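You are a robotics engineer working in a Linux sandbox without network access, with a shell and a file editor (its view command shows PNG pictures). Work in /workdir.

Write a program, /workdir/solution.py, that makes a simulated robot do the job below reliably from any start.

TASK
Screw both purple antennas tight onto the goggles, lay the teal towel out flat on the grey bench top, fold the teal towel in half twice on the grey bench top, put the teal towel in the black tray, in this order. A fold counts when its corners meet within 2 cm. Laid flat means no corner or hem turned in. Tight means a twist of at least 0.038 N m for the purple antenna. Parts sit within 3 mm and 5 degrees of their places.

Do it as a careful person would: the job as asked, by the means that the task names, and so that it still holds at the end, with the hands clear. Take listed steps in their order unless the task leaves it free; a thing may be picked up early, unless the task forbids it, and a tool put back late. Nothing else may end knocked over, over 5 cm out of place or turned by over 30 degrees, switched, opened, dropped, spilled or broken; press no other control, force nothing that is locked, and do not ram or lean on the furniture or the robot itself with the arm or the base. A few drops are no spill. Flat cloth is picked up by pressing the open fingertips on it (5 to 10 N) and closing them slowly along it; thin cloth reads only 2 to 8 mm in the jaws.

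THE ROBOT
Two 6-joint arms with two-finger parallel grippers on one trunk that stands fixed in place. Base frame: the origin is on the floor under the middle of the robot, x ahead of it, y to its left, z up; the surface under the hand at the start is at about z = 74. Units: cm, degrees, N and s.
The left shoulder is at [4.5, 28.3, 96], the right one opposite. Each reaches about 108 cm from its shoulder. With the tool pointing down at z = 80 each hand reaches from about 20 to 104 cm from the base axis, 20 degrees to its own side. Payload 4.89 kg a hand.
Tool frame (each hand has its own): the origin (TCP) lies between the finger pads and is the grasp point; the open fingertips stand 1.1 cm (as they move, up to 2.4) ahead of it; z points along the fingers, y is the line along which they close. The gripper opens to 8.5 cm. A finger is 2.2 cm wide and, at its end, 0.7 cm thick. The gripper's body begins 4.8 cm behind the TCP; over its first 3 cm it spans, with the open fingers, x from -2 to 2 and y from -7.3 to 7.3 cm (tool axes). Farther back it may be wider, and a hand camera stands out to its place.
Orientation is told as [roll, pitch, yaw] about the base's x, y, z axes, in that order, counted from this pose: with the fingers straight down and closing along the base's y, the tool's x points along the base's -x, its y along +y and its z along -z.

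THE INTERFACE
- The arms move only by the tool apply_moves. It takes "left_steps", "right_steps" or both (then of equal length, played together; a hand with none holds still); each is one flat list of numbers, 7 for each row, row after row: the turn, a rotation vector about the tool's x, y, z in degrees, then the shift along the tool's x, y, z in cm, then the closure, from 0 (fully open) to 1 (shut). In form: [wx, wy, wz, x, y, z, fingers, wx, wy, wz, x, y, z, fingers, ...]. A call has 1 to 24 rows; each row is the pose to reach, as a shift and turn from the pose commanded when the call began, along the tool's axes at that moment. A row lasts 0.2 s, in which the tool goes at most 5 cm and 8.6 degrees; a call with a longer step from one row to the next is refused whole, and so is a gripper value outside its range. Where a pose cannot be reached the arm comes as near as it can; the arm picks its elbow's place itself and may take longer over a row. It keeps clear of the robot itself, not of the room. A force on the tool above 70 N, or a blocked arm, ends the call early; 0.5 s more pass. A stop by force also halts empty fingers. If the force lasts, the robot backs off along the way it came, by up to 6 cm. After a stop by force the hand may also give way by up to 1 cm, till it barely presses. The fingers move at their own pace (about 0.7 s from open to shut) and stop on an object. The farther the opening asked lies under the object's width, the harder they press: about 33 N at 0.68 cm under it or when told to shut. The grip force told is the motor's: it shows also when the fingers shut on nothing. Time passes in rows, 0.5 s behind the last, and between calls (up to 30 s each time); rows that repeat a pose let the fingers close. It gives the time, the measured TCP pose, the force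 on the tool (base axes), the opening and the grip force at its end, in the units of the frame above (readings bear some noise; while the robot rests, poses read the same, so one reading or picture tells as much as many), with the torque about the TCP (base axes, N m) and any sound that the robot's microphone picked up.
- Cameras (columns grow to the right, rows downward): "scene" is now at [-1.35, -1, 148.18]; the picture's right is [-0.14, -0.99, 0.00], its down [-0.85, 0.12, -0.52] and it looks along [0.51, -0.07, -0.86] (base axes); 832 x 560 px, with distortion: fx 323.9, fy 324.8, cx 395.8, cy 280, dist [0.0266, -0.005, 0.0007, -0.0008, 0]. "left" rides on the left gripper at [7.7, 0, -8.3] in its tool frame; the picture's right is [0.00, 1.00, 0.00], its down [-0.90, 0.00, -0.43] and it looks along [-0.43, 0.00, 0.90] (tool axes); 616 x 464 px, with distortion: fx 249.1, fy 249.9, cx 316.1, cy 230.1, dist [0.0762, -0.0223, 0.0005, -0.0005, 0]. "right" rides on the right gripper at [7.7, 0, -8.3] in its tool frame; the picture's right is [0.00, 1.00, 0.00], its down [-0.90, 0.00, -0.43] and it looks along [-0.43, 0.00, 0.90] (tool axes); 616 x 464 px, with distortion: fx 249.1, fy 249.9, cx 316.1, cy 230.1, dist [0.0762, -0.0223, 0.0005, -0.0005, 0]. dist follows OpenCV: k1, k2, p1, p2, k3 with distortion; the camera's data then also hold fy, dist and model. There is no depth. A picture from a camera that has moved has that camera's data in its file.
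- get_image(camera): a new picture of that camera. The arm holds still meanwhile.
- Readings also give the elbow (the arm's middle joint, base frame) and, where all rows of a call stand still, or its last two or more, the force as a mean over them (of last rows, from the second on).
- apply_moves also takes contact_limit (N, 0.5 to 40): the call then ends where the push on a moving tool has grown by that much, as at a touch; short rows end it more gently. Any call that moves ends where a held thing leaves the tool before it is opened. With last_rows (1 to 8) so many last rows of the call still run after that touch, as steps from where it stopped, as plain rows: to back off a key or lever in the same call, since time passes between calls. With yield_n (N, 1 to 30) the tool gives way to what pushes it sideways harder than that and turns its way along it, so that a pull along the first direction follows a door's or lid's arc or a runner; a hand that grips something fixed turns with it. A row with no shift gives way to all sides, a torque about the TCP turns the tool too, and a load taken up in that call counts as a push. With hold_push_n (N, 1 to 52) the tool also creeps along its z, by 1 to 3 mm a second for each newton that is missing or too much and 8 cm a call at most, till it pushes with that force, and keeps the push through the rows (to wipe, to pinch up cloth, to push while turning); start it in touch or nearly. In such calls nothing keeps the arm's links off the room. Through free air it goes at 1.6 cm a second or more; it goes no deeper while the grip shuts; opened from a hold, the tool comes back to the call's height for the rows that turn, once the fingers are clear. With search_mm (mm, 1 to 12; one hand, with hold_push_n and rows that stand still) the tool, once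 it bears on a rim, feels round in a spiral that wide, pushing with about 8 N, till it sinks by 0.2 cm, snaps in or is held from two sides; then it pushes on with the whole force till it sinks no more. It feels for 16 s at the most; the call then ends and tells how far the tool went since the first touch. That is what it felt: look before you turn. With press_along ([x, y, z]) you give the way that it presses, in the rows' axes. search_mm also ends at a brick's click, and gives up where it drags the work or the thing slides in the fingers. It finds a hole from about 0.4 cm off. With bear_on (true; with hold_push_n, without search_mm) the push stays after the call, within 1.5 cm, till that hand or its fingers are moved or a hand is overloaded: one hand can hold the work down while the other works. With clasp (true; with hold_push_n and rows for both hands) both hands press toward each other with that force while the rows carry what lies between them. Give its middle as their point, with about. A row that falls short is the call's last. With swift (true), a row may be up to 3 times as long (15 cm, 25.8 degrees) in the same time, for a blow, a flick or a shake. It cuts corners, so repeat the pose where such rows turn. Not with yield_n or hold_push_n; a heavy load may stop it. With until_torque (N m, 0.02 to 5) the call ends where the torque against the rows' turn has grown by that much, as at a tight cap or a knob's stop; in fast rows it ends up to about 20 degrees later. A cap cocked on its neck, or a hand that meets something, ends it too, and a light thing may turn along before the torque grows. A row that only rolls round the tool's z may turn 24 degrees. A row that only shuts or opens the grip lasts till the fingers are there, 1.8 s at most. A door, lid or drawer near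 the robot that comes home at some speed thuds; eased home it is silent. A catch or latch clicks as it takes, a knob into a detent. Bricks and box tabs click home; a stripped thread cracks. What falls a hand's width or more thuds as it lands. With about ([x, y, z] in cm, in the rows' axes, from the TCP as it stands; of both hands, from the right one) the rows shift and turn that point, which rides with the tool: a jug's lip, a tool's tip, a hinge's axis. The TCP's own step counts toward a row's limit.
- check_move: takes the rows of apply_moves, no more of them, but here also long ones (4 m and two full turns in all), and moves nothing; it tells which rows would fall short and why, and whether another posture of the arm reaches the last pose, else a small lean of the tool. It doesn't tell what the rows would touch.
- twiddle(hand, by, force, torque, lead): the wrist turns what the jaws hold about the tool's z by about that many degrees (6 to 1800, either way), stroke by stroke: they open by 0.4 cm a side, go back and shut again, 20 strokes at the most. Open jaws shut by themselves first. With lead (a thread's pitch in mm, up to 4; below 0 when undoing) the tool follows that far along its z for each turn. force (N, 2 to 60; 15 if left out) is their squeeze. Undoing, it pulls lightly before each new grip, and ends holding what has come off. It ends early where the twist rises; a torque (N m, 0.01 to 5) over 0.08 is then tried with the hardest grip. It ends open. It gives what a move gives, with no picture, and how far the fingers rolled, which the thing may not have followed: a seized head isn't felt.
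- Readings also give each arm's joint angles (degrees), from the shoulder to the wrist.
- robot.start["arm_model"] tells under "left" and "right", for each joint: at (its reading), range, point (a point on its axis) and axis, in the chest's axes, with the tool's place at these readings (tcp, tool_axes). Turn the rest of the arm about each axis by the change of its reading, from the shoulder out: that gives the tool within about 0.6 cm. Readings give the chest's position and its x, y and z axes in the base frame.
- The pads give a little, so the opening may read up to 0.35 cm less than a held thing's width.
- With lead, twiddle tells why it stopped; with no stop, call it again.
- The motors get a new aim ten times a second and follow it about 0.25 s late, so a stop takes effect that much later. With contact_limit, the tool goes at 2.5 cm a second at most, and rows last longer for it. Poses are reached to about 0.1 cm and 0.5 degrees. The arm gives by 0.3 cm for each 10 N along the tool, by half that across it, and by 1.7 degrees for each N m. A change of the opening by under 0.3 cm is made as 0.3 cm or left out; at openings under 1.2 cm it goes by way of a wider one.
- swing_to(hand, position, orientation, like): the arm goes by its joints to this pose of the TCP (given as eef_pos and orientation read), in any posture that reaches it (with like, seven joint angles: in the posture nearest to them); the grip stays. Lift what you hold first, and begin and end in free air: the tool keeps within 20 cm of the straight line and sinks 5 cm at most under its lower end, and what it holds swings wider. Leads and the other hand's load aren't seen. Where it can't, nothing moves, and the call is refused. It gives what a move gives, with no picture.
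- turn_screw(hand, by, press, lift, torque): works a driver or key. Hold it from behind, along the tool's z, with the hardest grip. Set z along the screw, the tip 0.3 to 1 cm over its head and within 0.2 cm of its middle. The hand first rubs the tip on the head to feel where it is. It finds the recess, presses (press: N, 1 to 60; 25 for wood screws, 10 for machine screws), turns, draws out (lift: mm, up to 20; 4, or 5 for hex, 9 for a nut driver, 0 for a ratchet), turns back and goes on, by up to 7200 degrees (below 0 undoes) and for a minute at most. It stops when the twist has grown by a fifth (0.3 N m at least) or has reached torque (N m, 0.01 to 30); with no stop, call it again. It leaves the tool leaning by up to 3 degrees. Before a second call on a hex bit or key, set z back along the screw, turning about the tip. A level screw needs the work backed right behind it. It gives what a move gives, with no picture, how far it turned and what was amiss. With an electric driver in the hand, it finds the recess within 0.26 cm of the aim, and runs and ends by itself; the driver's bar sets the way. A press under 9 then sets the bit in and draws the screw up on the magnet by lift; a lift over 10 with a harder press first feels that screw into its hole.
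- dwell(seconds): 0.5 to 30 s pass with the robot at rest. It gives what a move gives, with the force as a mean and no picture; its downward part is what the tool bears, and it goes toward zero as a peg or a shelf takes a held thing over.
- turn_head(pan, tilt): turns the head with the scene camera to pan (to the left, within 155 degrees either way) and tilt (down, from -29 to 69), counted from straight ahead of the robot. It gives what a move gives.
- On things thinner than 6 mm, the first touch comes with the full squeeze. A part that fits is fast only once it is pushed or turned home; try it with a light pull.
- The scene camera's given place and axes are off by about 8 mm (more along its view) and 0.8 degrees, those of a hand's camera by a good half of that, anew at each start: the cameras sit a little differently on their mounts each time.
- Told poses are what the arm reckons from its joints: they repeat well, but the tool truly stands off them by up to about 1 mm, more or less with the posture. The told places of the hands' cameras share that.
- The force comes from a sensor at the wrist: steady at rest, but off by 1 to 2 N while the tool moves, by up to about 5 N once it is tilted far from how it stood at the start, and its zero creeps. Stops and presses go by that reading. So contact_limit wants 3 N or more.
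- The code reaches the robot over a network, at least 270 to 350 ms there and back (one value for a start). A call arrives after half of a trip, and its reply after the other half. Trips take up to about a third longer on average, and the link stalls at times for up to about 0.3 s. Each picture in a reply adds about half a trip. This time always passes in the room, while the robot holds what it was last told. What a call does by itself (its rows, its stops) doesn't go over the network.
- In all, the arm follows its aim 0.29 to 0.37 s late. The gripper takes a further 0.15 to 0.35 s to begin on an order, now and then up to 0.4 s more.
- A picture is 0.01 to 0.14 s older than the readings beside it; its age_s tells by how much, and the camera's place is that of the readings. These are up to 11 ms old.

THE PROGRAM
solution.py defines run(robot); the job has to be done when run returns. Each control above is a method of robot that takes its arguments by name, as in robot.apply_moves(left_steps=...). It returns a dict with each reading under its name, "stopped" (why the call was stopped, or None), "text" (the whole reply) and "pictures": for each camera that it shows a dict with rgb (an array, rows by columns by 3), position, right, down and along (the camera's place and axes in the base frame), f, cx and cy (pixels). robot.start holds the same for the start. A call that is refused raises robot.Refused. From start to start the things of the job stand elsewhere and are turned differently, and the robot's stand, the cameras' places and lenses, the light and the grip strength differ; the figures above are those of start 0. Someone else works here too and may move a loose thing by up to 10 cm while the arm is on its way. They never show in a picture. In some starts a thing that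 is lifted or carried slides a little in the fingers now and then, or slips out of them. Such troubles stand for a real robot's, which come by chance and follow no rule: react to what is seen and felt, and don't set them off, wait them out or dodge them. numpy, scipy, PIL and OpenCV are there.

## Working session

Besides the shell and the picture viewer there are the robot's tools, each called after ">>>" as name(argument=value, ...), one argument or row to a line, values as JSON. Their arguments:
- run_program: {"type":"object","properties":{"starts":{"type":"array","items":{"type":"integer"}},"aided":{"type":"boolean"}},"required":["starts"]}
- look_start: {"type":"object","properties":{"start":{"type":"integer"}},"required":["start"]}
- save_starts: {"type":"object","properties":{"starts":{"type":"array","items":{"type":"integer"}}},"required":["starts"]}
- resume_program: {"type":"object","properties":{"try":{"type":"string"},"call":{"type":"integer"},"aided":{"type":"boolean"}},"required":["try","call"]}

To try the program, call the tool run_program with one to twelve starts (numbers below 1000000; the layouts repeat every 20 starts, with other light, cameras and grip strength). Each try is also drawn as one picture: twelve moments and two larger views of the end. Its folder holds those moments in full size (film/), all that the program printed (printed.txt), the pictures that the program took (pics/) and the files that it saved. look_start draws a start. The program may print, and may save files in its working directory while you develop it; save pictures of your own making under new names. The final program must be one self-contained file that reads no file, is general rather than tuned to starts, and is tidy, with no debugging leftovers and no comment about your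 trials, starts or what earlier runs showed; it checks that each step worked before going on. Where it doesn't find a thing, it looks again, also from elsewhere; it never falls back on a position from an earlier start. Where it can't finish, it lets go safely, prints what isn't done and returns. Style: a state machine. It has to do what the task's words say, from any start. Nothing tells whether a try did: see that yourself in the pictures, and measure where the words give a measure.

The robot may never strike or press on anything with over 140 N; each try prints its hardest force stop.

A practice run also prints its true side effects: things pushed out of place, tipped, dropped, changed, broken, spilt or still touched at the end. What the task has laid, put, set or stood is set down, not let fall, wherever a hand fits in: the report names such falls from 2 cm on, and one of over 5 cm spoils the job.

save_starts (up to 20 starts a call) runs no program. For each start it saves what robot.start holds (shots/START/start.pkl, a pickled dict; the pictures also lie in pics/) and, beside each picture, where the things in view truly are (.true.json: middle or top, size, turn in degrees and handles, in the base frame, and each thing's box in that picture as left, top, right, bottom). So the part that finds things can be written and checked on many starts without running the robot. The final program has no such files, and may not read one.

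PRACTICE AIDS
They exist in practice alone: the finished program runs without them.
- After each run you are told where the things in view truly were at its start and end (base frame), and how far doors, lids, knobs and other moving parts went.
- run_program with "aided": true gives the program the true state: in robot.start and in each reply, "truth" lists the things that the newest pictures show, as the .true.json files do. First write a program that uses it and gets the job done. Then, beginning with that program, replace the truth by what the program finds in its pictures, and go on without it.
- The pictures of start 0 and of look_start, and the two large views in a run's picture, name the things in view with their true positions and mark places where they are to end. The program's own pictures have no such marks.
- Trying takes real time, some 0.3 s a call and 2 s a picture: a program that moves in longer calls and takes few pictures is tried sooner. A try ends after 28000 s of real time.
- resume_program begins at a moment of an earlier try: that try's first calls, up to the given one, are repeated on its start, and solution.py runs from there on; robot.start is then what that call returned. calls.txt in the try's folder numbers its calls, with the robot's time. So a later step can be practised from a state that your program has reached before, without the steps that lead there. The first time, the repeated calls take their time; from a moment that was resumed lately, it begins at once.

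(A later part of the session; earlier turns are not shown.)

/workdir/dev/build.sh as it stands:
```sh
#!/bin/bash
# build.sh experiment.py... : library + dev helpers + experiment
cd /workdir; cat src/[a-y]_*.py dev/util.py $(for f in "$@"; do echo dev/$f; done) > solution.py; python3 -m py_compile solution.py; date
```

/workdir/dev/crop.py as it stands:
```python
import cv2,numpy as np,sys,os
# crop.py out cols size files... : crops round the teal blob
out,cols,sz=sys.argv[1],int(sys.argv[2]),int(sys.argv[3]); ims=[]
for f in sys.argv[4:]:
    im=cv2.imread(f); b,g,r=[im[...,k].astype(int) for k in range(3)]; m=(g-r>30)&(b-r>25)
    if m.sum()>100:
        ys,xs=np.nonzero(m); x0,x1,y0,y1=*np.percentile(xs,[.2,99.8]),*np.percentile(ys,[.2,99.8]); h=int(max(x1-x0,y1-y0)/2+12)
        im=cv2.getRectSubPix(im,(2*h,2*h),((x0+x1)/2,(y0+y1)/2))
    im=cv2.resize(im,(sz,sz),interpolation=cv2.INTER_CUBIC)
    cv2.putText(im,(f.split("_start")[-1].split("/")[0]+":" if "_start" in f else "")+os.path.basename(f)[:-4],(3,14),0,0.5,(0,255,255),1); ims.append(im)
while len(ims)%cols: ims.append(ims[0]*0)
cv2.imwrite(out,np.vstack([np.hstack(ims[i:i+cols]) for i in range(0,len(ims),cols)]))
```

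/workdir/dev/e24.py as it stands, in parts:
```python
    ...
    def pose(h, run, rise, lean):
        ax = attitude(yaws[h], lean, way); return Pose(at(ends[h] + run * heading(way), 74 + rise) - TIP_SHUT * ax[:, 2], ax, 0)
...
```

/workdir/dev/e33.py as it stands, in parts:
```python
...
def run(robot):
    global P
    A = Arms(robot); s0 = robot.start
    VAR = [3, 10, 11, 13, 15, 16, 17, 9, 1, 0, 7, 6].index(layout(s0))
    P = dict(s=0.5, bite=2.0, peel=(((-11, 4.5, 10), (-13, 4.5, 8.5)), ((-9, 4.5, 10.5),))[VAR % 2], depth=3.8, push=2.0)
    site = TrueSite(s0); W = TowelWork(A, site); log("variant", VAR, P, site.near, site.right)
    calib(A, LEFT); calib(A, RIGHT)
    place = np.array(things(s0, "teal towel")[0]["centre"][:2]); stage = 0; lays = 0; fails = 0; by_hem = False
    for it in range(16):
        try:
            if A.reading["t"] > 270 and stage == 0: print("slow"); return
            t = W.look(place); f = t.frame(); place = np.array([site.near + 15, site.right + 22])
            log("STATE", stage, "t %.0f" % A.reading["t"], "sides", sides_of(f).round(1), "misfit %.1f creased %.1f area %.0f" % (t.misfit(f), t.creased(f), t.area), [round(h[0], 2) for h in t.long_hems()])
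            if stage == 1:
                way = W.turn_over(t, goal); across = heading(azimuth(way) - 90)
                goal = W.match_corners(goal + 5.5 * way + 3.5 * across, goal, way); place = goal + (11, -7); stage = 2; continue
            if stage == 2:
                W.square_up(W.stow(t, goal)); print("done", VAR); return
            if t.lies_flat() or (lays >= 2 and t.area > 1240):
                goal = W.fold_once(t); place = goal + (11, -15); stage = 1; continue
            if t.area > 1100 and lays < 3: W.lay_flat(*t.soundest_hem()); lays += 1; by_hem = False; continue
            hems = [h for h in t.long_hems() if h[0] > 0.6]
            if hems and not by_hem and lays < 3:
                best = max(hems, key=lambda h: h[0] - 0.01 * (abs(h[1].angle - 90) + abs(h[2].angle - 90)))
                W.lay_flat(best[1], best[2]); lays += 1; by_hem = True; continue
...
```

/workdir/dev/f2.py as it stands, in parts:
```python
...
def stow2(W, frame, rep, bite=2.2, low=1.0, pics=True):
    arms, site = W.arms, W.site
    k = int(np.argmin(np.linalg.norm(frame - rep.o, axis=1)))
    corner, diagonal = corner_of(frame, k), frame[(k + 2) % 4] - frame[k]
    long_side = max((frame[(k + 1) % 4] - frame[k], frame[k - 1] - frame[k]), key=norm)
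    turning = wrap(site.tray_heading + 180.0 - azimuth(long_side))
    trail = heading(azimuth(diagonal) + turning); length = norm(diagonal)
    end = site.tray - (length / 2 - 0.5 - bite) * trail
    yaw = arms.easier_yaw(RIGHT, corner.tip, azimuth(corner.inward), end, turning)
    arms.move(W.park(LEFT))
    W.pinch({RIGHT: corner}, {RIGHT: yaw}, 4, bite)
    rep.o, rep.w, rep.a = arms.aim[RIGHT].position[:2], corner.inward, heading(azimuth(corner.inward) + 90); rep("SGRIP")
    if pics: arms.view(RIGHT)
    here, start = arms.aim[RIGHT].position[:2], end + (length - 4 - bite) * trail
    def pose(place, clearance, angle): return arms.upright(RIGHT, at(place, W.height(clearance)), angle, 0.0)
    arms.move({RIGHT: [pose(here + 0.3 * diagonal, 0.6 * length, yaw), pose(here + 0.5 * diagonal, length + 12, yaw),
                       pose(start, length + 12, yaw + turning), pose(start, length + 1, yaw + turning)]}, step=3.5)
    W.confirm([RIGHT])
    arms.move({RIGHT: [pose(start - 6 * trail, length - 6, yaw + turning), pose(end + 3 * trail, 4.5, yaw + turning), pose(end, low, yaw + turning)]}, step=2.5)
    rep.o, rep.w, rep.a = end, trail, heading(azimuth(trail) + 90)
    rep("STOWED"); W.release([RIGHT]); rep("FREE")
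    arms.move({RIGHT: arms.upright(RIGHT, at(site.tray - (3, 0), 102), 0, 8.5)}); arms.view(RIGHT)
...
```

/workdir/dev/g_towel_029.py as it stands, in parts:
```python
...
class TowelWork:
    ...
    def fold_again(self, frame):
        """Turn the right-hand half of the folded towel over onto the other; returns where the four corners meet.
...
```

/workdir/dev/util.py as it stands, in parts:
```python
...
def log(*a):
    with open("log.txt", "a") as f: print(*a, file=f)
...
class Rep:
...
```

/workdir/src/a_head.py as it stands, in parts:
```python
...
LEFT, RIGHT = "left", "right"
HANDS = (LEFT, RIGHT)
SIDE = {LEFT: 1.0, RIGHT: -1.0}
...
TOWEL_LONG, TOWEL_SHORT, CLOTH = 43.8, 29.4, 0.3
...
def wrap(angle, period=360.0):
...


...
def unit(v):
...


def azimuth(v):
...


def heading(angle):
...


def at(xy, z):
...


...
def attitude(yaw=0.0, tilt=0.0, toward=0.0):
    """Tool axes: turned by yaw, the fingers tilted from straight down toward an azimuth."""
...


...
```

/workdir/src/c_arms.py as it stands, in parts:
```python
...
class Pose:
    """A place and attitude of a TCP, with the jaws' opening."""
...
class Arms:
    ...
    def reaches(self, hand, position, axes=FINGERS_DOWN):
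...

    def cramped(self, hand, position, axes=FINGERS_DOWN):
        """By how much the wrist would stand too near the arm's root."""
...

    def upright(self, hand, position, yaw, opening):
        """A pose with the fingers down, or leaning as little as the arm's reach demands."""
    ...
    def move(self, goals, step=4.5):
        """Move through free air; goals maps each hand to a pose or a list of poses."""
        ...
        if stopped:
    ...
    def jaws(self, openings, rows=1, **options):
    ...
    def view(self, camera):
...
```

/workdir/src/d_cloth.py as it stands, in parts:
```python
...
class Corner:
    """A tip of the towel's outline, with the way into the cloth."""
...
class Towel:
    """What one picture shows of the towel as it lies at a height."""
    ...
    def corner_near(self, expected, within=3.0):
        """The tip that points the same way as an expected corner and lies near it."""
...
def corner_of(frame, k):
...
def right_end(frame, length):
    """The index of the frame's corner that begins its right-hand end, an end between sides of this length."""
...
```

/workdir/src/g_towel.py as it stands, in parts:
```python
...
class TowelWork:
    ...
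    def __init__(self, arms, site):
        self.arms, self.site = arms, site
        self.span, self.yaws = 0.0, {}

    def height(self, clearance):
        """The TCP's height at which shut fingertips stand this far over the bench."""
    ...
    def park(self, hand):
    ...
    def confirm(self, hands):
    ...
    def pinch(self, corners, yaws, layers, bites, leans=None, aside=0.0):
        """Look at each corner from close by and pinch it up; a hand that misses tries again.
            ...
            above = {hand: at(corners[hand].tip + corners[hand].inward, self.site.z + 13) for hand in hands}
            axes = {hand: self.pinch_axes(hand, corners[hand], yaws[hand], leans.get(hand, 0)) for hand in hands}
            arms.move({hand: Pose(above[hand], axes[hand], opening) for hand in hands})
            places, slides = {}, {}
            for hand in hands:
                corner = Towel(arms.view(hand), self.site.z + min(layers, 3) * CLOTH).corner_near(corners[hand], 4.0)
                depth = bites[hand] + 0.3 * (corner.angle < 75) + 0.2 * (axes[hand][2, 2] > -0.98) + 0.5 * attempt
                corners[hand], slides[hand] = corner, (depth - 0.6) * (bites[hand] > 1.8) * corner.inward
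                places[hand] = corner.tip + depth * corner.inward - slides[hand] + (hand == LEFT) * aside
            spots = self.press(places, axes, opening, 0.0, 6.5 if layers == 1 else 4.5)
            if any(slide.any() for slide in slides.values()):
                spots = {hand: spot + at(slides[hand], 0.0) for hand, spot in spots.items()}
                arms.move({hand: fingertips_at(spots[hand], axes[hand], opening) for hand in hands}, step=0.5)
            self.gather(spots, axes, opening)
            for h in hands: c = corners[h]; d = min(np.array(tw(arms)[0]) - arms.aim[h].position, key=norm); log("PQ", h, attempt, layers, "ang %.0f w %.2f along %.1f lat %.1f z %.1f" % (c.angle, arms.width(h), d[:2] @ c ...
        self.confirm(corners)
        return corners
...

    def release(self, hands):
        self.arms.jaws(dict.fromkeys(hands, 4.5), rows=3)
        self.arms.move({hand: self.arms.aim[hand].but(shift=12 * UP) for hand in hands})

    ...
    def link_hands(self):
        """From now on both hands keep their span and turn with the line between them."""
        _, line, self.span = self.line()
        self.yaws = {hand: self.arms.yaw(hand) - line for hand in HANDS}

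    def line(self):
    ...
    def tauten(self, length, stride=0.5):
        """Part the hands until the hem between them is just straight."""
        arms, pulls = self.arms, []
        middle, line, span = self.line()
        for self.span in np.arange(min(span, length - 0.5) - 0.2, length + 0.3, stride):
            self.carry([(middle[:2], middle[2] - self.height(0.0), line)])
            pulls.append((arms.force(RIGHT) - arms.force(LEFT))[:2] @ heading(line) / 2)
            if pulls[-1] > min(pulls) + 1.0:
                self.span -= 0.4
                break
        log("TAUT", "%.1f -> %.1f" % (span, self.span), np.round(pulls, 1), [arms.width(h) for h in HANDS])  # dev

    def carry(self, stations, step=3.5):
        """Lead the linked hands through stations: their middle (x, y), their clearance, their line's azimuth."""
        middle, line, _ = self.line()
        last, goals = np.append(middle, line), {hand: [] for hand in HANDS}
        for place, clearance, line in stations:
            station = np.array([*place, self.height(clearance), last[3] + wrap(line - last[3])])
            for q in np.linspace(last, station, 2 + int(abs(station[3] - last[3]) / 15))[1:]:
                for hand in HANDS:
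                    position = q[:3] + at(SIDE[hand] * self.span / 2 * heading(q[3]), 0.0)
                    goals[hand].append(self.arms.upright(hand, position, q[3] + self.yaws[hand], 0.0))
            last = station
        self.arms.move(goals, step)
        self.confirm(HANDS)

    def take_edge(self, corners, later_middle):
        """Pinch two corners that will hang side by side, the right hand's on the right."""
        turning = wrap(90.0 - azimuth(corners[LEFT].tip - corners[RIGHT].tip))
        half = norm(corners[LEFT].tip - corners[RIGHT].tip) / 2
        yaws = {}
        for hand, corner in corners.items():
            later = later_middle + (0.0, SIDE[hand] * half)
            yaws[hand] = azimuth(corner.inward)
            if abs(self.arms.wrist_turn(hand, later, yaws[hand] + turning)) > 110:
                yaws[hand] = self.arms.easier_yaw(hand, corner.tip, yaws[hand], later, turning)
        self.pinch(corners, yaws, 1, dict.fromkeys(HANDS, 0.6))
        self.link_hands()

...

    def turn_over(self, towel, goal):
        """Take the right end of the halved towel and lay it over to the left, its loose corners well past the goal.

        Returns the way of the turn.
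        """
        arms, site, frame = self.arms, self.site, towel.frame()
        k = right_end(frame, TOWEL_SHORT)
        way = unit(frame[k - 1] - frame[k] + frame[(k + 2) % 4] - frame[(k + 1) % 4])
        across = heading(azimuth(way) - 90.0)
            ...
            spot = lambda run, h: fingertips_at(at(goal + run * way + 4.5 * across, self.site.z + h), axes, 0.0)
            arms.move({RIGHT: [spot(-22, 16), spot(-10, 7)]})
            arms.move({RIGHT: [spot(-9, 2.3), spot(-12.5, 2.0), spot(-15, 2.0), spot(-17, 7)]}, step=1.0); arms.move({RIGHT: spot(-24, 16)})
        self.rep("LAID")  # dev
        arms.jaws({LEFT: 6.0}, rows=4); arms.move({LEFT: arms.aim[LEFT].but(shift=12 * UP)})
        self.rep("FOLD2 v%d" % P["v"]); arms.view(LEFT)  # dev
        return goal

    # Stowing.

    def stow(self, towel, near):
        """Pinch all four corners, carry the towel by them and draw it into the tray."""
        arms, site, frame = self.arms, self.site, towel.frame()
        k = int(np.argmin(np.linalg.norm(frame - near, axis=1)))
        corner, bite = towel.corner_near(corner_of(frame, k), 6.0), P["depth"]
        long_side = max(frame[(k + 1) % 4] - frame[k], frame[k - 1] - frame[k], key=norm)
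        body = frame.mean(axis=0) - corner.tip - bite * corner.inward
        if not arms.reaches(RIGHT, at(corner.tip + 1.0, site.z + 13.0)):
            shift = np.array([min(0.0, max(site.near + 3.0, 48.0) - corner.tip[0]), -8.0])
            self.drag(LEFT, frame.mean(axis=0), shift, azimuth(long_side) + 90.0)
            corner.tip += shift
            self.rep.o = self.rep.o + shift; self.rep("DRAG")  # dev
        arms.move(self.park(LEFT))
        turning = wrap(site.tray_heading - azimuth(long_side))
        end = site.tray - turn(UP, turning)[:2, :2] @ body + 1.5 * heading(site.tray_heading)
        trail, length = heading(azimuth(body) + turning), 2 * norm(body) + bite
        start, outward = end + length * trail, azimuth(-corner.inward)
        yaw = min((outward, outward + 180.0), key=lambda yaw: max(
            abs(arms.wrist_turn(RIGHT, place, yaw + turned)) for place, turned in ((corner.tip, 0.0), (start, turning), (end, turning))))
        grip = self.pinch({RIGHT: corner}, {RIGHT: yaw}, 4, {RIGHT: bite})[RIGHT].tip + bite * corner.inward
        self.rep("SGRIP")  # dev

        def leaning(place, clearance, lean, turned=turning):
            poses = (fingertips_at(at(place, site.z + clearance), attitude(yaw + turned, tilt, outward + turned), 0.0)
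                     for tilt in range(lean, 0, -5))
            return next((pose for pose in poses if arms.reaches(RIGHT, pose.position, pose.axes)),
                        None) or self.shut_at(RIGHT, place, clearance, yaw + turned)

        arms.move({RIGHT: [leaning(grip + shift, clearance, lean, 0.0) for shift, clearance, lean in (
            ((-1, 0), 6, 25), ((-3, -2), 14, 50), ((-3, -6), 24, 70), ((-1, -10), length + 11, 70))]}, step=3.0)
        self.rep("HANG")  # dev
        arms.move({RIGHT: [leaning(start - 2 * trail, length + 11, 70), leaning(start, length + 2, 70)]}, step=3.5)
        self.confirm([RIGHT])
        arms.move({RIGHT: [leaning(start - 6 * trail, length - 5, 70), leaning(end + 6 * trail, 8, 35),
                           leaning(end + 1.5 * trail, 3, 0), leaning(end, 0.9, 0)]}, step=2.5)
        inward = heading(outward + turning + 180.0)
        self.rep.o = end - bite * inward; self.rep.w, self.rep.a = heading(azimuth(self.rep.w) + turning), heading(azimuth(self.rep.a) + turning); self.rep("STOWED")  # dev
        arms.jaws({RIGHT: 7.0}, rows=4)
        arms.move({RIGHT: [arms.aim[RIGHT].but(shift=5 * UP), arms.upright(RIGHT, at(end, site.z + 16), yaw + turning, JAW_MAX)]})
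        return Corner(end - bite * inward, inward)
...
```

View /workdir/v/a.png

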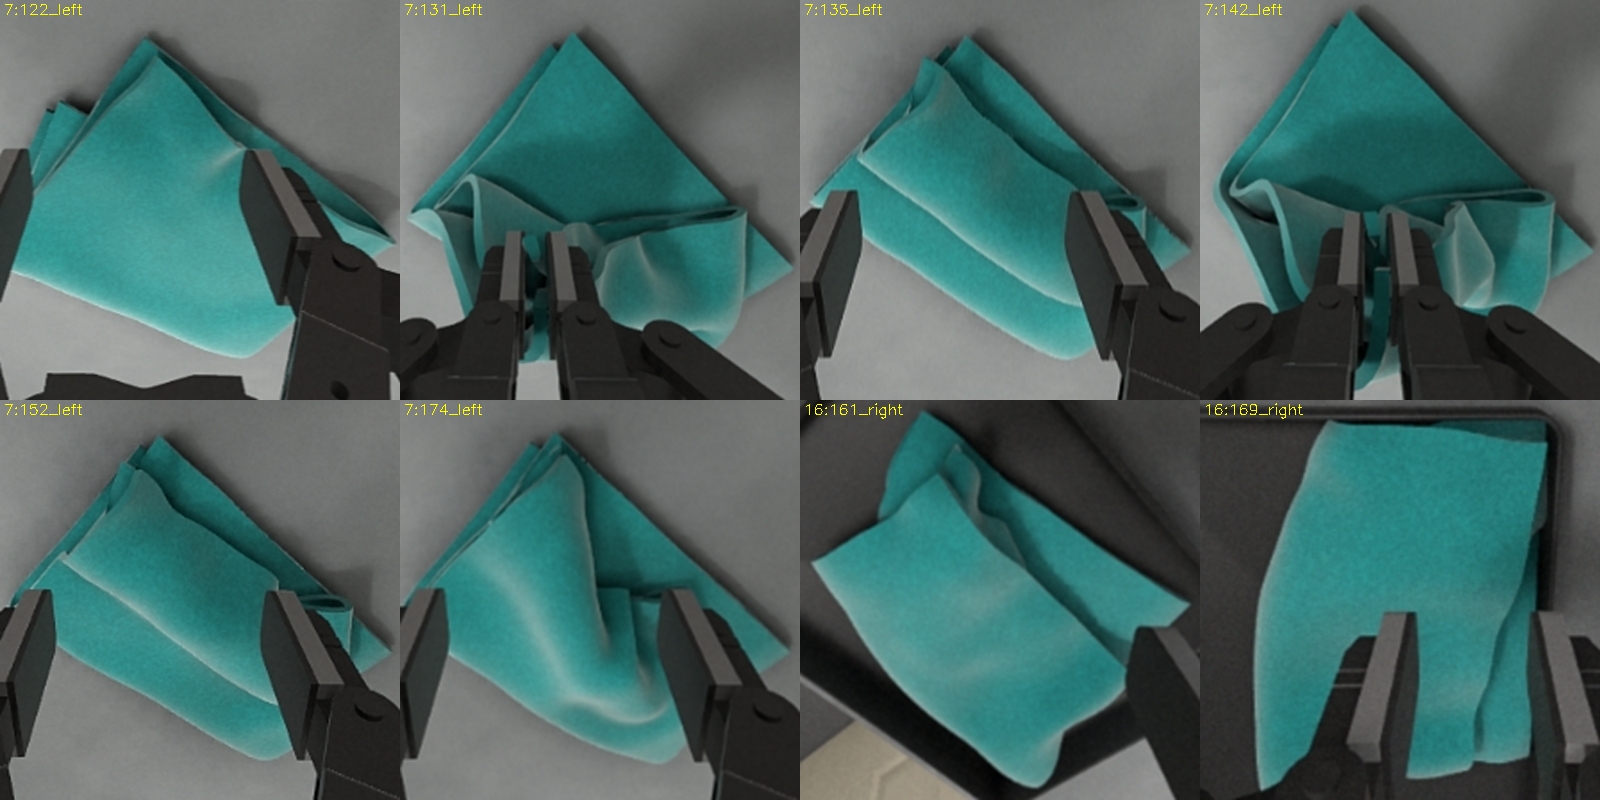

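```bash
cd /workdir; cat dev/pick.py; python3 dev/crop.py v/a.png 6 300 $(python3 dev/pick.py 042 3,10,13,15,16,17,9,1,0,7,6 "STATE 2") $(python3 dev/pick.py 044 10,13,15,16,17,1,0 "STATE 2")
```

```text
import sys,glob,json,os,re
# pick.py run starts marker offset : picture of the look that precedes a STATE line
for s in sys.argv[2].split(','):
    d=f'/workdir/runs/{sys.argv[1]}_start{s}'
    fs=[f for f in sorted(glob.glob(d+'/pics/*_left.png'),key=lambda f:int(os.path.basename(f).split('_')[0])) if not os.path.basename(f).startswith('000')][1:]
    def z(f):
        j=json.load(open(f[:-4]+'.json')); j=j['camera'] if isinstance(j.get('camera'),dict) else j; return j['position'][2]
    fs=[f for f in fs if z(f)>115]
    st=[l for l in open(d+'/log.txt') if l.startswith('STATE')]
    idx=[i for i,l in enumerate(st) if l.startswith(sys.argv[3])]
    print(fs[idx[0]-len(st)] if idx else '/workdir/v/black.png')
```

View /workdir/v/a.png

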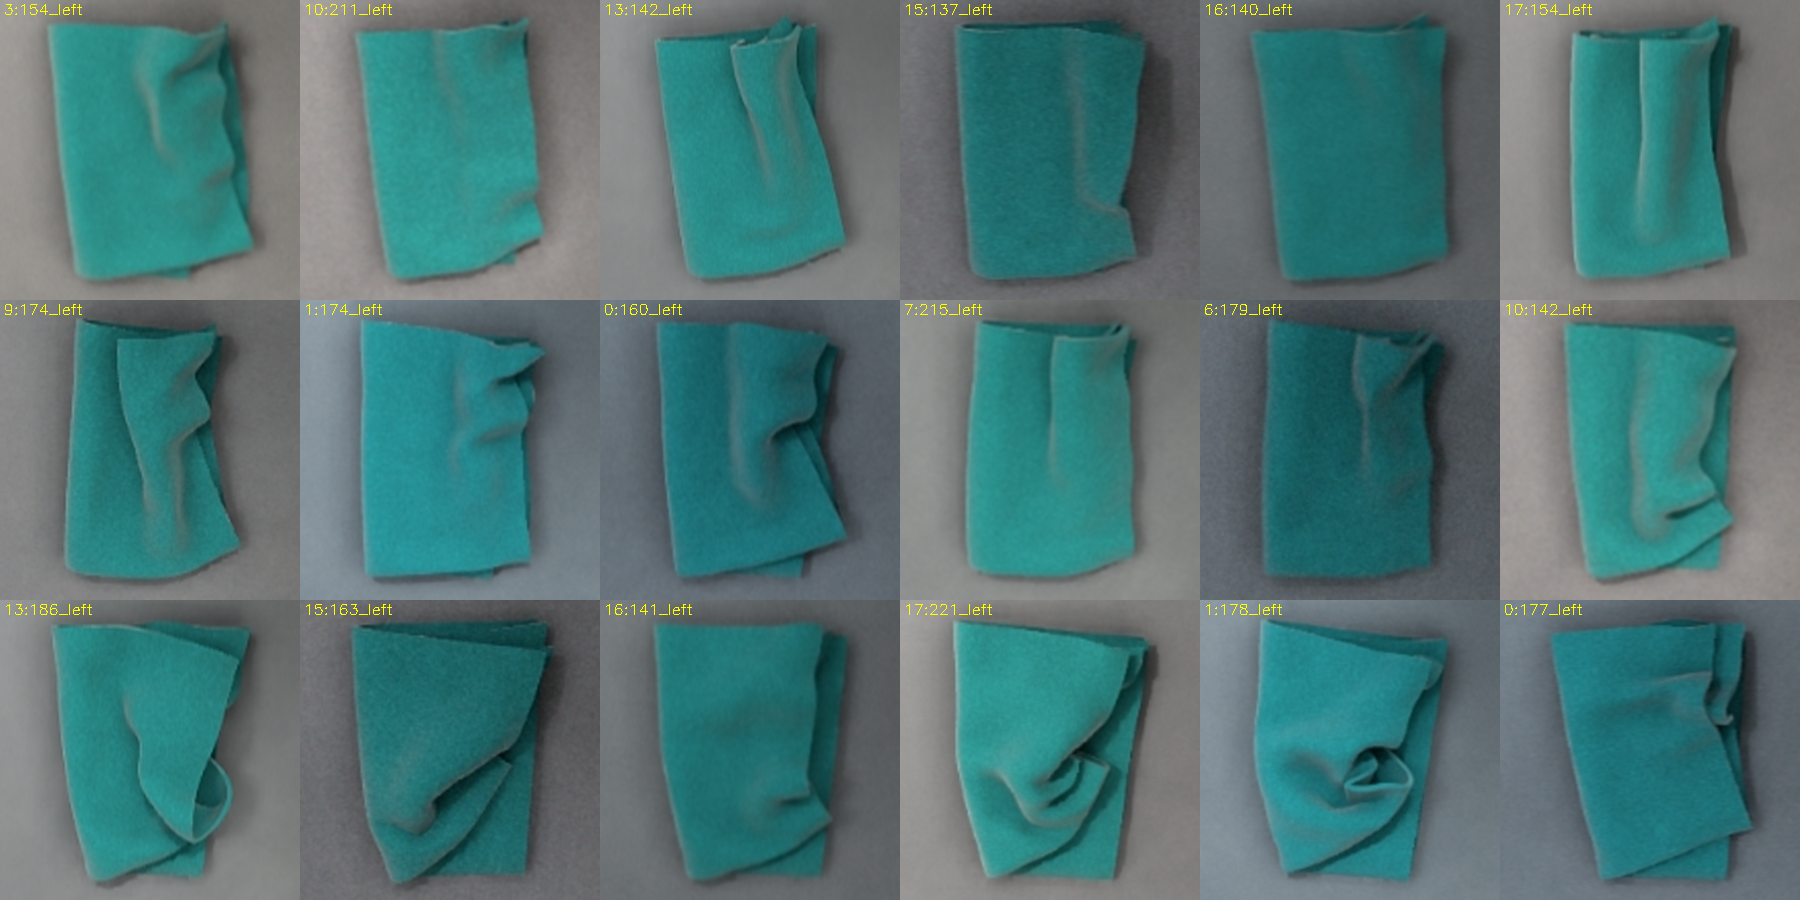

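```bash
cd /workdir; for n in 17 19 21 22 23 24 25 26 27 28 29 30; do echo "=== e$n: $(grep -E '^def ' dev/e$n.py | sed 's/def //; s/(.*//' | tr '\n' ' ')"; grep -E "^    P = " dev/e$n.py | cut -c1-260; done; ls -d runs/0[23]* | sed 's/_start.*//' | uniq -c | tr '\n' ' '; ls -l --time-style=+%H:%M dev/e1[5-9].py dev/e2*.py dev/e30.py dev/f*.py | awk '{print $6,$7}' | tr '\n' ' '
```

```text
=== e17: run 
=== e19: recover run 
    P = dict(delta=0.6, slack=(0.0, 0.8)[VAR % 2], arc=(0.3, 1.3)[VAR // 2 % 2], rarc=(0, 1.0, 2.0)[VAR // 4])
=== e21: recover run 
    P = dict(lean=((30, 45)[VAR % 2], (45, 53)[VAR // 2 % 2]), path=(((18, 13), (6, 4), (0, 2.0)), (((14, 7.5), (4, 3.2), (0, 2.2)), ((22, 10), (6, 5.5), (0, 2.2)), ((20, 7), (14, 3.2), (0, 2.2)))[VAR // 4]),
=== e22: recover packet_corner sweep tamp stow_corner hem_of run 
    P = dict(lean=(45, 45), path=(((18, 13), (6, 4), (0, 2.0)), ((20, 7), (14, 3.2), (0, 2.2))), bites=(1.6, (2.6, 3.4)[VAR % 2]), shift=((0.45, 0.8)[VAR // 2 % 2], 0.35),
=== e23: recover tips_of hem_middle lay halve quarter stow_closed run 
    P = dict(first=(TOWEL_LONG, TOWEL_SHORT)[VAR % 2], pre=(0, 1)[VAR // 2 % 2], hi=(80, 50, 80)[VAR // 4], bite=(1.8, 1.8, 3.2)[VAR // 4])
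=== e24: recover tips_of hem_middle lay halve drape lean_in stow_four probe run 
    P = dict(plan="MD"[VAR % 2], bite=(1.2, 1.8)[VAR // 2 % 2], low=(1.2, 1.2, 2.0)[VAR // 4], far=(42, 38, 42)[VAR // 4], trail=VAR // 6, drag=(4, 8)[VAR // 3 % 2])
=== e25: recover tips_of drape flip lean_in stow_four run 
    P = dict(r=(10.8, 11.5, 12.2)[VAR % 3], pre=(0, 20)[VAR // 3 % 2], s=(0.3, 1.0)[VAR // 6], drag=(-3, 1)[VAR % 2])
=== e26: recover tips_of drape flip lean_in stow_four run 
    P = dict(r=11.2, pat=VAR % 3, inset=(2.4, 3.2)[VAR // 3 % 2], slack=(0.0, 0.6)[VAR // 6], s=0.5, drag=(-3, 1)[VAR % 2])
=== e27: recover tips_of drape flip lean_in stow_four run 
    P = dict(r=10.9, pat=0, inset=3.0, slack=0.0, s=0.8, drag=0, run=(21.2, 20.2)[VAR // 6], depth=(3.3, 4.2, 5.0)[VAR % 3], swerve=(0, 4)[VAR // 3 % 2])
=== e28: recover drape_long drape_strip lean_in stow_four run 
    P = dict(far=(28.5, 30.5)[VAR % 2], lean=(22, 30)[VAR // 2 % 2], bite=1.5, far2=(40, 36, 40)[VAR // 4], depth=3.2)
=== e29: recover tips_of drape flip lean_in stow_four run 
    P = dict(lean=lean, r=11.2 + 0.5 * (VAR % 2), inset=3.0 - 0.5 * (VAR % 2), slack=0.0, s=1.2, taut=0.5, drag=0, run=21.8, depth=3.9, swerve=0, edge=0, strokes=((2.4, 1.9), (1.9, 1.5))[VAR // 2 % 2])
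=== e30: recover tips_of drape flip lean_in stow_four run 
    P = dict(lean=50.0, r=r, inset=inset, slack=0.0, s=1.1, taut=0.5, drag=0, run=run_, depth=(3.3, 3.9)[VAR // 3 % 2], swerve=0, press=3.0)
      1 runs/020       1 runs/021       1 runs/022       1 runs/023       1 runs/024       1 runs/025       1 runs/026       1 runs/027       1 runs/028      12 runs/029       1 runs/030       1 runs/031      12 runs/032      12 runs/033      12 runs/034      12 runs/035      12 runs/036      12 runs/037      12 runs/038      12 runs/039 05:00 dev/e15.py 05:09 dev/e16.py 06:04 dev/e17.py 06:53 dev/e18.py 06:17 dev/e19.py 01:45 dev/e2.py 06:39 dev/e20.py 06:55 dev/e21.py 07:18 dev/e22.py 07:43 dev/e23.py 08:08 dev/e24.py 08:37 dev/e25.py 08:53 dev/e26.py 09:10 dev/e27.py 09:29 dev/e28.py 09:49 dev/e29.py 10:07 dev/e30.py 05:53 dev/f2.py 06:39 dev/f3.py 01:47 dev/fix.py 
```

```bash
cd /workdir; for r in $(ls -d runs/0[23]* runs/04[01]* | sed 's/_start.*//; s/runs.//' | uniq); do d=$(ls -d runs/${r}_start* | head -1); echo "$r $(date -r $d/calls.txt +%H:%M) $(cat runs/${r}_start*/log.txt 2>/dev/null | grep -E '^FOLD2' | sed -E 's/.*(max |m)([0-9.]+) .*/\2/' | tr '\n' ' ')"; done; grep -l "hang" dev/e*.py | tr '\n' ' '
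```

```text
020 00:00 2.3 
021 00:00 1.6 
022 00:00 2.8 
023 00:00 1.7 
024 00:00 
025 00:00 
026 00:00 2.6 
027 00:00 3.0 
028 00:00 
029 00:00 1.2 6.7 25.6 1.6 5.6 22.8 3.9 3.9 
030 00:00 4.5 
031 00:00 
032 00:00 6.8 2.7 2.4 5.0 3.5 4.7 3.2 
033 00:00 4.9 5.6 1.9 4.9 4.0 3.4 5.3 4.3 2.9 4.2 4.7 
034 00:00 8.8 5.0 6.1 6.2 6.0 
035 00:00 3.2 3.9 2.8 2.8 6.0 7.4 3.5 
036 00:00 
037 00:00 3.1 3.2 2.1 4.2 2.0 2.1 3.5 1.7 
038 00:00 3.4 3.5 2.2 17.6 3.1 3.1 3.4 3.5 3.5 3.5 
039 00:00 4.6 2.7 3.1 6.2 3.4 
040 00:00 2.6 2.7 2.9 2.5 2.5 25.4 2.1 2.4 3.6 4.6 
041 00:00 6.9 1.9 1.3 2.2 4.0 4.8 2.5 2.0 4.7 2.3 3.9 
dev/e15.py dev/e23.py dev/e24.py 
```

```bash
cd /workdir; sed -n '/^def drape/,/^def lean_in/p' dev/e24.py | cut -c1-250; for s in 10 13 16 9 0 6; do echo "== $s"; grep -E "^(variant|FOLD1|START|GRIP|HANG|LAID|FOLD2|SETB|  under|[A-Z]+[0-9]? C)" runs/035_start$s/log.txt | cut -c1-140; done | head -70
```

```text
def drape(W, t, length, layers, bite, lead):
    A, site = W.arms, W.site; frame = t.frame(); k = right_end(frame, length); ahead = np.array([1.0, 0.0]); s = length / TOWEL_LONG
    corners = {LEFT: corner_of(frame, k), RIGHT: corner_of(frame, k + 1)}; width = sides_of(frame)[k]
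    start = np.array([max(site.front - 0.5, 37.0 if layers == 1 else 41.0), max(site.right - 3.0, 1.0) + TOWEL_SHORT / 2])
    W.rep = rep = Rep2(A, 1) if layers == 1 else Rep3(A); rep("START")
    turning = wrap(90.0 - azimuth(corners[LEFT].tip - corners[RIGHT].tip)); yaws = {}
    for h, c in corners.items():
        later = start + (0.0, SIDE[h] * width / 2); yaws[h] = azimuth(c.inward)
        if abs(A.wrist_turn(h, later, yaws[h] + turning)) > 110: yaws[h] = A.easier_yaw(h, c.tip, yaws[h], later, turning)
    corners = W.pinch(corners, yaws, layers, bite); W.link_hands(); rep("GRIP", corners[lead].tip)
    middle, line, _ = W.line()
    W.carry([(middle[:2] + 3 * heading(line - 90), 14.0 * s, line), (start + 6 * ahead, length + 4, 90), (start, length + 2, 90)], step=4.5)
    W.tauten(width if layers == 1 else W.span + 1.0); rep("HANG", start)
    for attempt in range(3):
        W.carry([(start + run * s * ahead, clearance * s + (layers - 1) * 0.7, 90) for run, clearance in ((6, TOWEL_LONG - 6), (28, 23), (P["far"], 17), (24, 12), (19, 9))])
        tips = {}
        for h in HANDS:
            expected = Corner(start + (9.0 * s, SIDE[h] * width / 2), (1.0, -SIDE[h]))
            tips[h] = Towel(A.view(h), site.z + layers * CLOTH).corner_near(expected, 9.0).tip
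        skew = tips[LEFT][0] - tips[RIGHT][0]; log("  under", (tips[LEFT] - start).round(1), (tips[RIGHT] - start).round(1), "skew %.1f len %.1f span %.1f" % (skew, norm(tips[LEFT] - tips[RIGHT]), W.span)); rep("UNDER", tips[lead])
        if abs(skew) < (1.2 if layers == 1 else 2.5) or attempt == 2: break
        W.carry([(start + 14 * s * ahead, length * 0.7, 90), (start + 6 * ahead, length + 3, 90), (start, length + 2, 90)], step=4.5)
    line = azimuth(tips[LEFT] - tips[RIGHT]); back = heading(line - 90)
    if layers == 1: end = (tips[LEFT] + tips[RIGHT]) / 2 - 0.2 * back
    else: end = tips[lead] + SIDE[lead] * -1 * (0.7 * bite + W.span / 2) * heading(line) + (0.7 * bite - 0.2) * back
    low = 0.6 if layers == 1 else P["low"]
    W.carry([(end + 4 * back, 4.4 + low, line), (end + 1.2 * back, 1.5 + low, line), (end, low, line)], step=1.5); rep("SET", tips[lead])
    A.jaws(dict.fromkeys(HANDS, 4.5 if layers == 1 else 2 * bite + 3.0), rows=4); rep("OPEN", tips[lead])
    A.move({h: A.aim[h].but(shift=12 * UP) for h in HANDS}); A.rest(1.0); rep("FOLD%d" % layers, tips[lead])
    return (tips[LEFT] + tips[RIGHT]) / 2 + length / 4 * back, tips[lead]
def lean_in(A, h, position, yaw, opening):
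== 10
variant 1 {'plan': 'D', 'bite': 1.2, 'low': 1.2, 'far': 42, 'trail': 0, 'drag': 4} 39.2 0.1011368750383621
START Ln(-13.1 22.1 1.1) Lf(15.7 21.4 0.5) Rn(-16.0 -21.4 0.3) Rf(13.5 -22.1 0.3) m53.2 (0.99, 75.1)
GRIP Ln(2.6 42.9 1.1) Lf(31.5 42.1 0.5) Rn(0.4 0.4 2.6) Rf(28.7 -0.8 2.5) m52.0 (0.97, 77.6)
HANG Ln(-1.7 13.5 4.5) Lf(-2.5 -15.6 4.6) Rn(-0.1 14.4 46.2) Rf(0.0 -14.6 46.2) m30.1 (0.13, 120.8)
  under [ 9.  13.2] [ 10.1 -16. ] skew -1.1 len 29.2 span 28.5
FOLD1 Ln(-0.1 0.1 0.3) Lf(0.9 -29.5 0.3) Rn(-0.2 -0.3 1.0) Rf(0.8 -28.8 0.9) m29.6 (0.51, 75.6)
START 3i(0.5 -14.9 0.3) 4o(0.4 -14.2 0.9) 1o(-0.6 14.3 1.0) 2i(-0.5 14.7 0.3) m29.6 (0.51, 75.6)
GRIP 3i(0.8 0.7 2.7) 4o(0.9 0.8 3.0) 1o(-1.2 28.9 1.0) 2i(-1.1 29.3 0.3) m28.7 (0.47, 78.6)
HANG 3i(0.1 10.1 31.8) 4o(0.1 10.0 32.2) 1o(0.3 10.6 5.3) 2i(-4.5 8.1 4.4) m5.4 (0.1, 107.7)
  under [7.3 8.6] [  9.8 -11.2] skew -2.5 len 20.0 span 20.1
FOLD2 3i(1.1 -0.8 1.1) 4o(1.2 -0.3 1.6) 1o(2.2 1.0 0.3) 2i(-1.3 -0.7 0.6) m3.9 (0.29, 77.2)
== 13
variant 3 {'plan': 'D', 'bite': 1.8, 'low': 1.2, 'far': 42, 'trail': 0, 'drag': 8} 37.0 -0.8786897303598309
START Ln(-15.9 21.3 0.5) Lf(13.2 22.1 0.6) Rn(-12.6 -22.1 0.3) Rf(15.4 -21.4 0.7) m52.9 (0.99, 74.8)
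GRIP Ln(-3.5 42.9 0.5) Lf(26.2 43.4 0.6) Rn(0.1 0.2 3.3) Rf(27.5 1.0 2.4) m52.1 (0.95, 78.3)
HANG Ln(2.7 15.8 6.2) Lf(4.7 -13.8 5.2) Rn(-0.3 14.5 47.0) Rf(0.1 -14.5 46.2) m30.4 (0.09, 121.8)
  under [11.2 16.1] [ 10.6 -13.3] skew 0.6 len 29.3 span 28.4
FOLD1 Ln(-0.1 0.2 0.5) Lf(-0.9 -29.6 0.3) Rn(-0.1 -0.3 1.9) Rf(-0.9 -29.1 1.2) m29.8 (0.52, 75.9)
START 3i(-0.4 -14.9 0.3) 4o(-0.4 -14.4 1.2) 1o(0.4 14.4 1.9) 2i(0.4 14.9 0.5) m29.8 (0.52, 75.9)
GRIP 3i(2.1 1.9 3.0) 4o(1.4 1.3 3.2) 1o(1.5 29.1 1.4) 2i(1.6 29.6 0.4) m28.3 (0.44, 79.4)
HANG 3i(4.4 -12.9 15.5) 4o(0.0 9.5 32.3) 1o(0.9 6.4 4.6) 2i(-0.3 -3.2 0.3) m22.8 (0.15, 108.3)
SETBACK a corner of the towel is not where it was t 248.4 [53.69, 25.15, 83.21] [0.2, -0.1, -46.8] F [1.2, -0.5, 0.1] w 0.20 gf 24.6  t 248.
== 16
variant 5 {'plan': 'D', 'bite': 1.2, 'low': 1.2, 'far': 38, 'trail': 0, 'drag': 8} 37.0 -7.253040526997236
START Ln(-13.3 22.7 0.3) Lf(15.8 20.9 0.5) Rn(-15.7 -21.1 0.7) Rf(13.1 -22.6 0.3) m52.5 (0.99, 74.9)
GRIP Ln(1.2 41.6 0.3) Lf(30.9 41.5 0.5) Rn(-0.4 -0.5 3.1) Rf(27.6 -1.0 2.5) m52.4 (0.93, 77.6)
HANG Ln(-1.8 12.6 4.1) Lf(-1.5 -16.2 5.7) Rn(-0.9 14.5 46.6) Rf(0.2 -13.7 46.1) m30.7 (0.09, 121.1)
  under [ 5.1 12.6] [  7.  -16.5] skew -1.9 len 29.2 span 27.2
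  under [ 4.9 12.4] [  6.6 -16.7] skew -1.7 len 29.1 span 27.2
  under [ 5.  12.4] [  6.8 -16.7] skew -1.8 len 29.2 span 27.2
FOLD1 Ln(-0.1 0.3 0.3) Lf(1.8 -29.6 0.3) Rn(-0.3 0.6 0.8) Rf(1.6 -28.0 0.9) m30.3 (0.51, 76.1)
START 3i(1.0 -15.4 0.3) 4o(0.9 -13.8 0.9) 1o(-1.0 14.8 0.8) 2i(-0.9 14.5 0.3) m30.3 (0.51, 76.1)
GRIP 3i(1.4 1.7 3.2) 4o(1.0 1.2 3.5) 1o(-1.5 29.9 0.8) 2i(-1.4 29.6 0.3) m28.8 (0.47, 79.9)
HANG 3i(-4.6 -11.6 15.5) 4o(0.2 9.4 32.7) 1o(0.5 9.7 6.6) 2i(-1.1 1.9 0.8) m21.9 (0.12, 109.0)
SETBACK a corner of the towel is not where it was t 220.5 [53.76, 25.49, 83.31] [0.3, -0.1, -47.1] F [0.4, 0.1, -0.1] w 0.19 gf 34.7  t 220.
== 9
variant 7 {'plan': 'D', 'bite': 1.8, 'low': 1.2, 'far': 38, 'trail': 1, 'drag': 4} 37.0 5.0230019402929065
START Ln(-14.1 21.8 0.3) Lf(15.2 21.6 0.5) Rn(-15.1 -21.6 0.3) Rf(14.1 -21.9 0.3) m52.8 (1.0, 74.9)
GRIP Ln(-0.0 41.6 0.3) Lf(29.6 42.8 0.5) Rn(-0.5 -0.4 3.4) Rf(27.6 0.2 2.6) m52.7 (0.94, 77.7)
HANG Ln(-2.8 12.6 3.9) Lf(-2.7 -16.3 5.6) Rn(-0.9 14.8 46.5) Rf(0.5 -13.6 46.2) m31.2 (0.12, 121.0)
  under [ 5.1 12.4] [  6.7 -17. ] skew -1.6 len 29.5 span 27.5
  under [ 5.6 12.4] [  7. -17.] skew -1.4 len 29.5 span 27.5
  under [ 5.4 12.1] [  7.1 -17.3] skew -1.7 len 29.4 span 27.5
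FOLD1 Ln(-0.1 1.0 0.5) Lf(1.4 -28.8 0.3) Rn(-0.0 1.0 1.1) Rf(1.7 -27.5 0.9) m29.8 (0.51, 75.8)
START 3i(0.6 -15.2 0.3) 4o(1.0 -13.9 0.9) 1o(-0.8 14.6 1.1) 2i(-0.9 14.6 0.5) m29.8 (0.51, 75.8)
GRIP 3i(1.4 1.6 2.6) 4o(1.4 1.6 3.3) 1o(-0.9 29.6 1.0) 2i(-1.1 29.5 0.4) m28.1 (0.45, 78.8)
HANG 3i(0.2 8.9 31.7) 4o(0.2 9.0 32.4) 1o(0.9 10.4 6.0) 2i(-0.5 9.8 4.9) m1.7 (0.09, 108.0)
  under [6.  8.9] [  8.4 -10.4] skew -2.4 len 19.4 span 18.1
FOLD2 3i(1.3 -1.3 1.0) 4o(1.5 -0.6 1.2) 1o(3.2 1.0 0.5) 2i(-0.2 0.2 0.3) m3.5 (0.27, 78.4)
== 0
variant 9 {'plan': 'D', 'bite': 1.2, 'low': 2.0, 'far': 42, 'trail': 1, 'drag': 8} 37.0 7.590941156007315
START Ln(-13.0 22.1 0.3) Lf(15.4 21.4 0.3) Rn(-15.9 -21.4 0.5) Rf(13.6 -22.0 0.3) m53.0 (1.0, 74.5)
GRIP Ln(2.5 42.9 0.3) Lf(31.2 42.2 0.3) Rn(0.2 0.3 2.5) Rf(28.6 -0.7 2.5) m52.1 (0.96, 77.5)
HANG Ln(-2.9 13.5 5.3) Lf(0.8 -14.4 4.4) Rn(0.2 14.2 46.2) Rf(0.0 -14.4 46.1) m28.6 (0.11, 121.1)
  under [10.6 14.5] [ 10.5 -14.6] skew 0.1 len 29.1 span 28.1
FOLD1 Ln(-0.1 0.3 0.5) Lf(-0.1 -29.4 0.3) Rn(-0.1 -0.2 1.5) Rf(-0.3 -28.6 0.8) m29.7 (0.51, 75.6)
START 3i(0.0 -14.9 0.3) 4o(-0.2 -14.1 0.8) 1o(0.0 14.3 1.5) 2i(0.0 14.8 0.5) m29.7 (0.51, 75.6)
GRIP 3i(0.9 0.8 3.2) 4o(0.8 0.9 3.2) 1o(0.6 29.1 1.3) 2i(0.6 29.5 0.5) m28.7 (0.46, 78.9)
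HANG 3i(-0.1 9.7 32.3) 4o(0.2 9.6 32.3) 1o(0.1 9.9 5.5) 2i(-1.0 8.8 3.9) m1.6 (0.08, 108.1)
  under [7.8 8.4] [ 10.1 -11.7] skew -2.3 len 20.3 span 19.4
FOLD2 3i(0.4 -0.9 1.2) 4o(0.8 -0.5 1.7) 1o(2.2 0.6 0.3) 2i(-0.8 -0.6 0.3) m3.2 (0.27, 78.3)
== 6grep: runs/035_start6/log.txt: No such file or directory
```

```bash
cd /workdir; cp src/g_towel.py dev/g_towel_045.py; python3 - <<'E'
s=open('src/g_towel.py').read()
old=s[s.index('    def carry('):s.index('    def take_edge(')]
new='''    def carry(self, stations, step=3.5):
        """Lead the linked hands through stations: middle (x, y), clearance, the line's azimuth, a forward lean."""
        middle, line, _ = self.line()
        last, goals = np.array([*middle, line, self.lean]), {hand: [] for hand in HANDS}
        for place, clearance, line, *lean in stations:
            self.lean = sum(lean)
            station = np.array([*place, self.height(clearance), last[3] + wrap(line - last[3]), self.lean])
            for q in np.linspace(last, station, 2 + int(abs(station[3] - last[3]) / 15))[1:]:
                for hand in HANDS:
                    position, yaw = q[:3] + at(SIDE[hand] * self.span / 2 * heading(q[3]), 0.0), q[3] + self.yaws[hand]
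                    goals[hand].append(Pose(position, attitude(yaw, q[4], q[3] - 90.0), 0.0) if q[4] > 0
                                       else self.arms.upright(hand, position, yaw, 0.0))
            last = station
        self.arms.move(goals, step)
        self.confirm(HANDS)

'''
s=s.replace(old,new)
s=s.replace("self.span, self.yaws = 0.0, {}","self.span, self.lean, self.yaws = 0.0, 0.0, {}")
s=s.replace('''        _, line, self.span = self.line()
        self.yaws =''','''        _, line, self.span = self.line()
        self.lean = 0.0
        self.yaws =''')
s=s.replace("self.carry([(middle[:2], middle[2] - self.height(0.0), line)])","self.carry([(middle[:2], middle[2] - self.height(0.0), line, self.lean)])")
s=s.replace("(hand == LEFT) * aside","(hand == RIGHT) * aside")
old=s[s.index('    def turn_over('):s.index('    # Stowing.')]
new='''    def fold_again(self, towel):
        """Drape the halved towel from its right end in the same way, this time from far to near and back.

        The hands lean while it hangs, so that both layers hang equally low. Returns the place of the four corners.
        """
        arms, site, frame = self.arms, self.site, towel.frame()
        k, back, bite, lean = right_end(frame, TOWEL_SHORT), np.array([-1.0, 0.0]), P["bite"], P["lean"]
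        corners = {RIGHT: corner_of(frame, k), LEFT: corner_of(frame, k + 1)}
        yaws = {RIGHT: azimuth(corners[RIGHT].inward), LEFT: azimuth(-corners[LEFT].inward)}
        start = np.array([max(site.front + 30.0, 68.0), max(site.right + 9.0, 14.0)])
        way = unit(frame[k - 1] - frame[k]); self.rep = rep = Rep(arms, frame[k - 1], way, heading(azimuth(way) - 90)); rep("START")  # dev
        self.pinch(corners, yaws, 2, {RIGHT: bite, LEFT: 1.2}, leans={RIGHT: 15}, aside=0.4 * unit(frame[k - 1] - frame[k]))
        rep("GRIP")  # dev
        self.link_hands()
        middle, line, span = self.line()
        self.carry([(middle[:2] + 3 * heading(line + 90), 10.0, line, 0.2 * lean),
                    (middle[:2] + 7 * heading(line + 90), 18.0, line + 20.0, 0.4 * lean),
                    (start + 6 * back, TOWEL_SHORT + 4, 90, lean), (start, TOWEL_SHORT + 2, 90, lean)], step=3.5)
        self.tauten(span + 1.2)
        rep.o, rep.w, rep.a = start - (0, self.span / 2), -back, np.array([0, 1.0]); rep("HANG")  # dev
        self.carry([(start + run * back, clearance, 90, share * lean) for run, clearance, share in (
            (4, TOWEL_SHORT - 4, 1.0), (14, 20, 1.0), (21, 15, 0.6), (26, 12, 0.2), (17, 9.5, 0.0), (13, 7, 0.0))], step=2.5)
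        rep("UNDER")  # dev
        tips = {hand: Towel(arms.view(hand), site.z + 2 * CLOTH).corner_near(
            Corner(start + (-6.0, SIDE[hand] * TOWEL_LONG / 4), (-1.0, -SIDE[hand])), 7.0).tip for hand in HANDS}
        line = azimuth(tips[LEFT] - tips[RIGHT])
        back = heading(line + 90)
        end = tips[RIGHT] + (0.7 * bite + self.span / 2) * heading(line) + (0.7 * bite - 0.2) * back
        log("  under", (tips[LEFT] - start).round(1), (tips[RIGHT] - start).round(1), "span %.1f" % self.span); rep.o = tips[RIGHT]  # dev
        self.carry([(end + run * back, clearance, line) for run, clearance in ((4, 5.6), (1.2, 2.7), (0, 1.2))], step=1.5)
        rep("LAID")  # dev
        self.release(HANDS, 2 * bite + 3.0)
        rep("FOLD2")  # dev
        return tips[RIGHT]

'''
s=s.replace(old,new)
s=s.replace('''    def release(self, hands):
        self.arms.jaws(dict.fromkeys(hands, 4.5), rows=3)''','''    def release(self, hands, opening=4.5):
        self.arms.jaws(dict.fromkeys(hands, opening), rows=3)''')
old=s[s.index('        if not arms.reaches(RIGHT, at(corner.tip + 1.0'):s.index('        arms.move(self.park(LEFT))\n        turning')]
s=s.replace(old,'')
s=s.replace("turning = wrap(site.tray_heading - azimuth(long_side))","turning = wrap(site.tray_heading + 180.0 - azimuth(long_side))")
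s=s.replace("return next((pose for pose in poses if arms.reaches(RIGHT, pose.position, pose.axes)),","return next((pose for pose in poses if arms.reaches(RIGHT, pose.position, pose.axes) and arms.cramped(RIGHT, pose.position, pose.axes) < 0),")
old=s[s.index('        arms.move({RIGHT: [leaning(grip + shift'):s.index('        self.rep("HANG")  # dev\n        arms.move({RIGHT: [leaning(start')]
new='''        arms.move({RIGHT: [leaning(grip + run * body, clearance, lean, share * turning) for run, clearance, lean, share in (
            (0.1, 6, 20, 0.0), (0.35, 14, 40, 0.2), (0.5, 24, 55, 0.6), (0.4, length + 11, 70, 1.0))]}, step=3.0)
'''
s=s.replace(old,new)
open('src/g_towel.py','w').write(s)
e=open('dev/e33.py').read()
old=e[e.index('    P = dict('):e.index('    site = TrueSite')]
e=e.replace(old,'    P = dict(s=(0.6, 1.1)[VAR // 6], bite=2.0, lean=(65, 80)[VAR % 2], depth=3.8, push=2.0)\n')
old=e[e.index('                way = W.turn_over'):e.index('            if stage == 2:')]
e=e.replace(old,'                goal = W.fold_again(t); place = goal + (-7, 11); stage = 2; continue\n')
open('dev/e35.py','w').write(e)
E
dev/build.sh e35.py
```

```text
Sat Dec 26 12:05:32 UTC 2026
```

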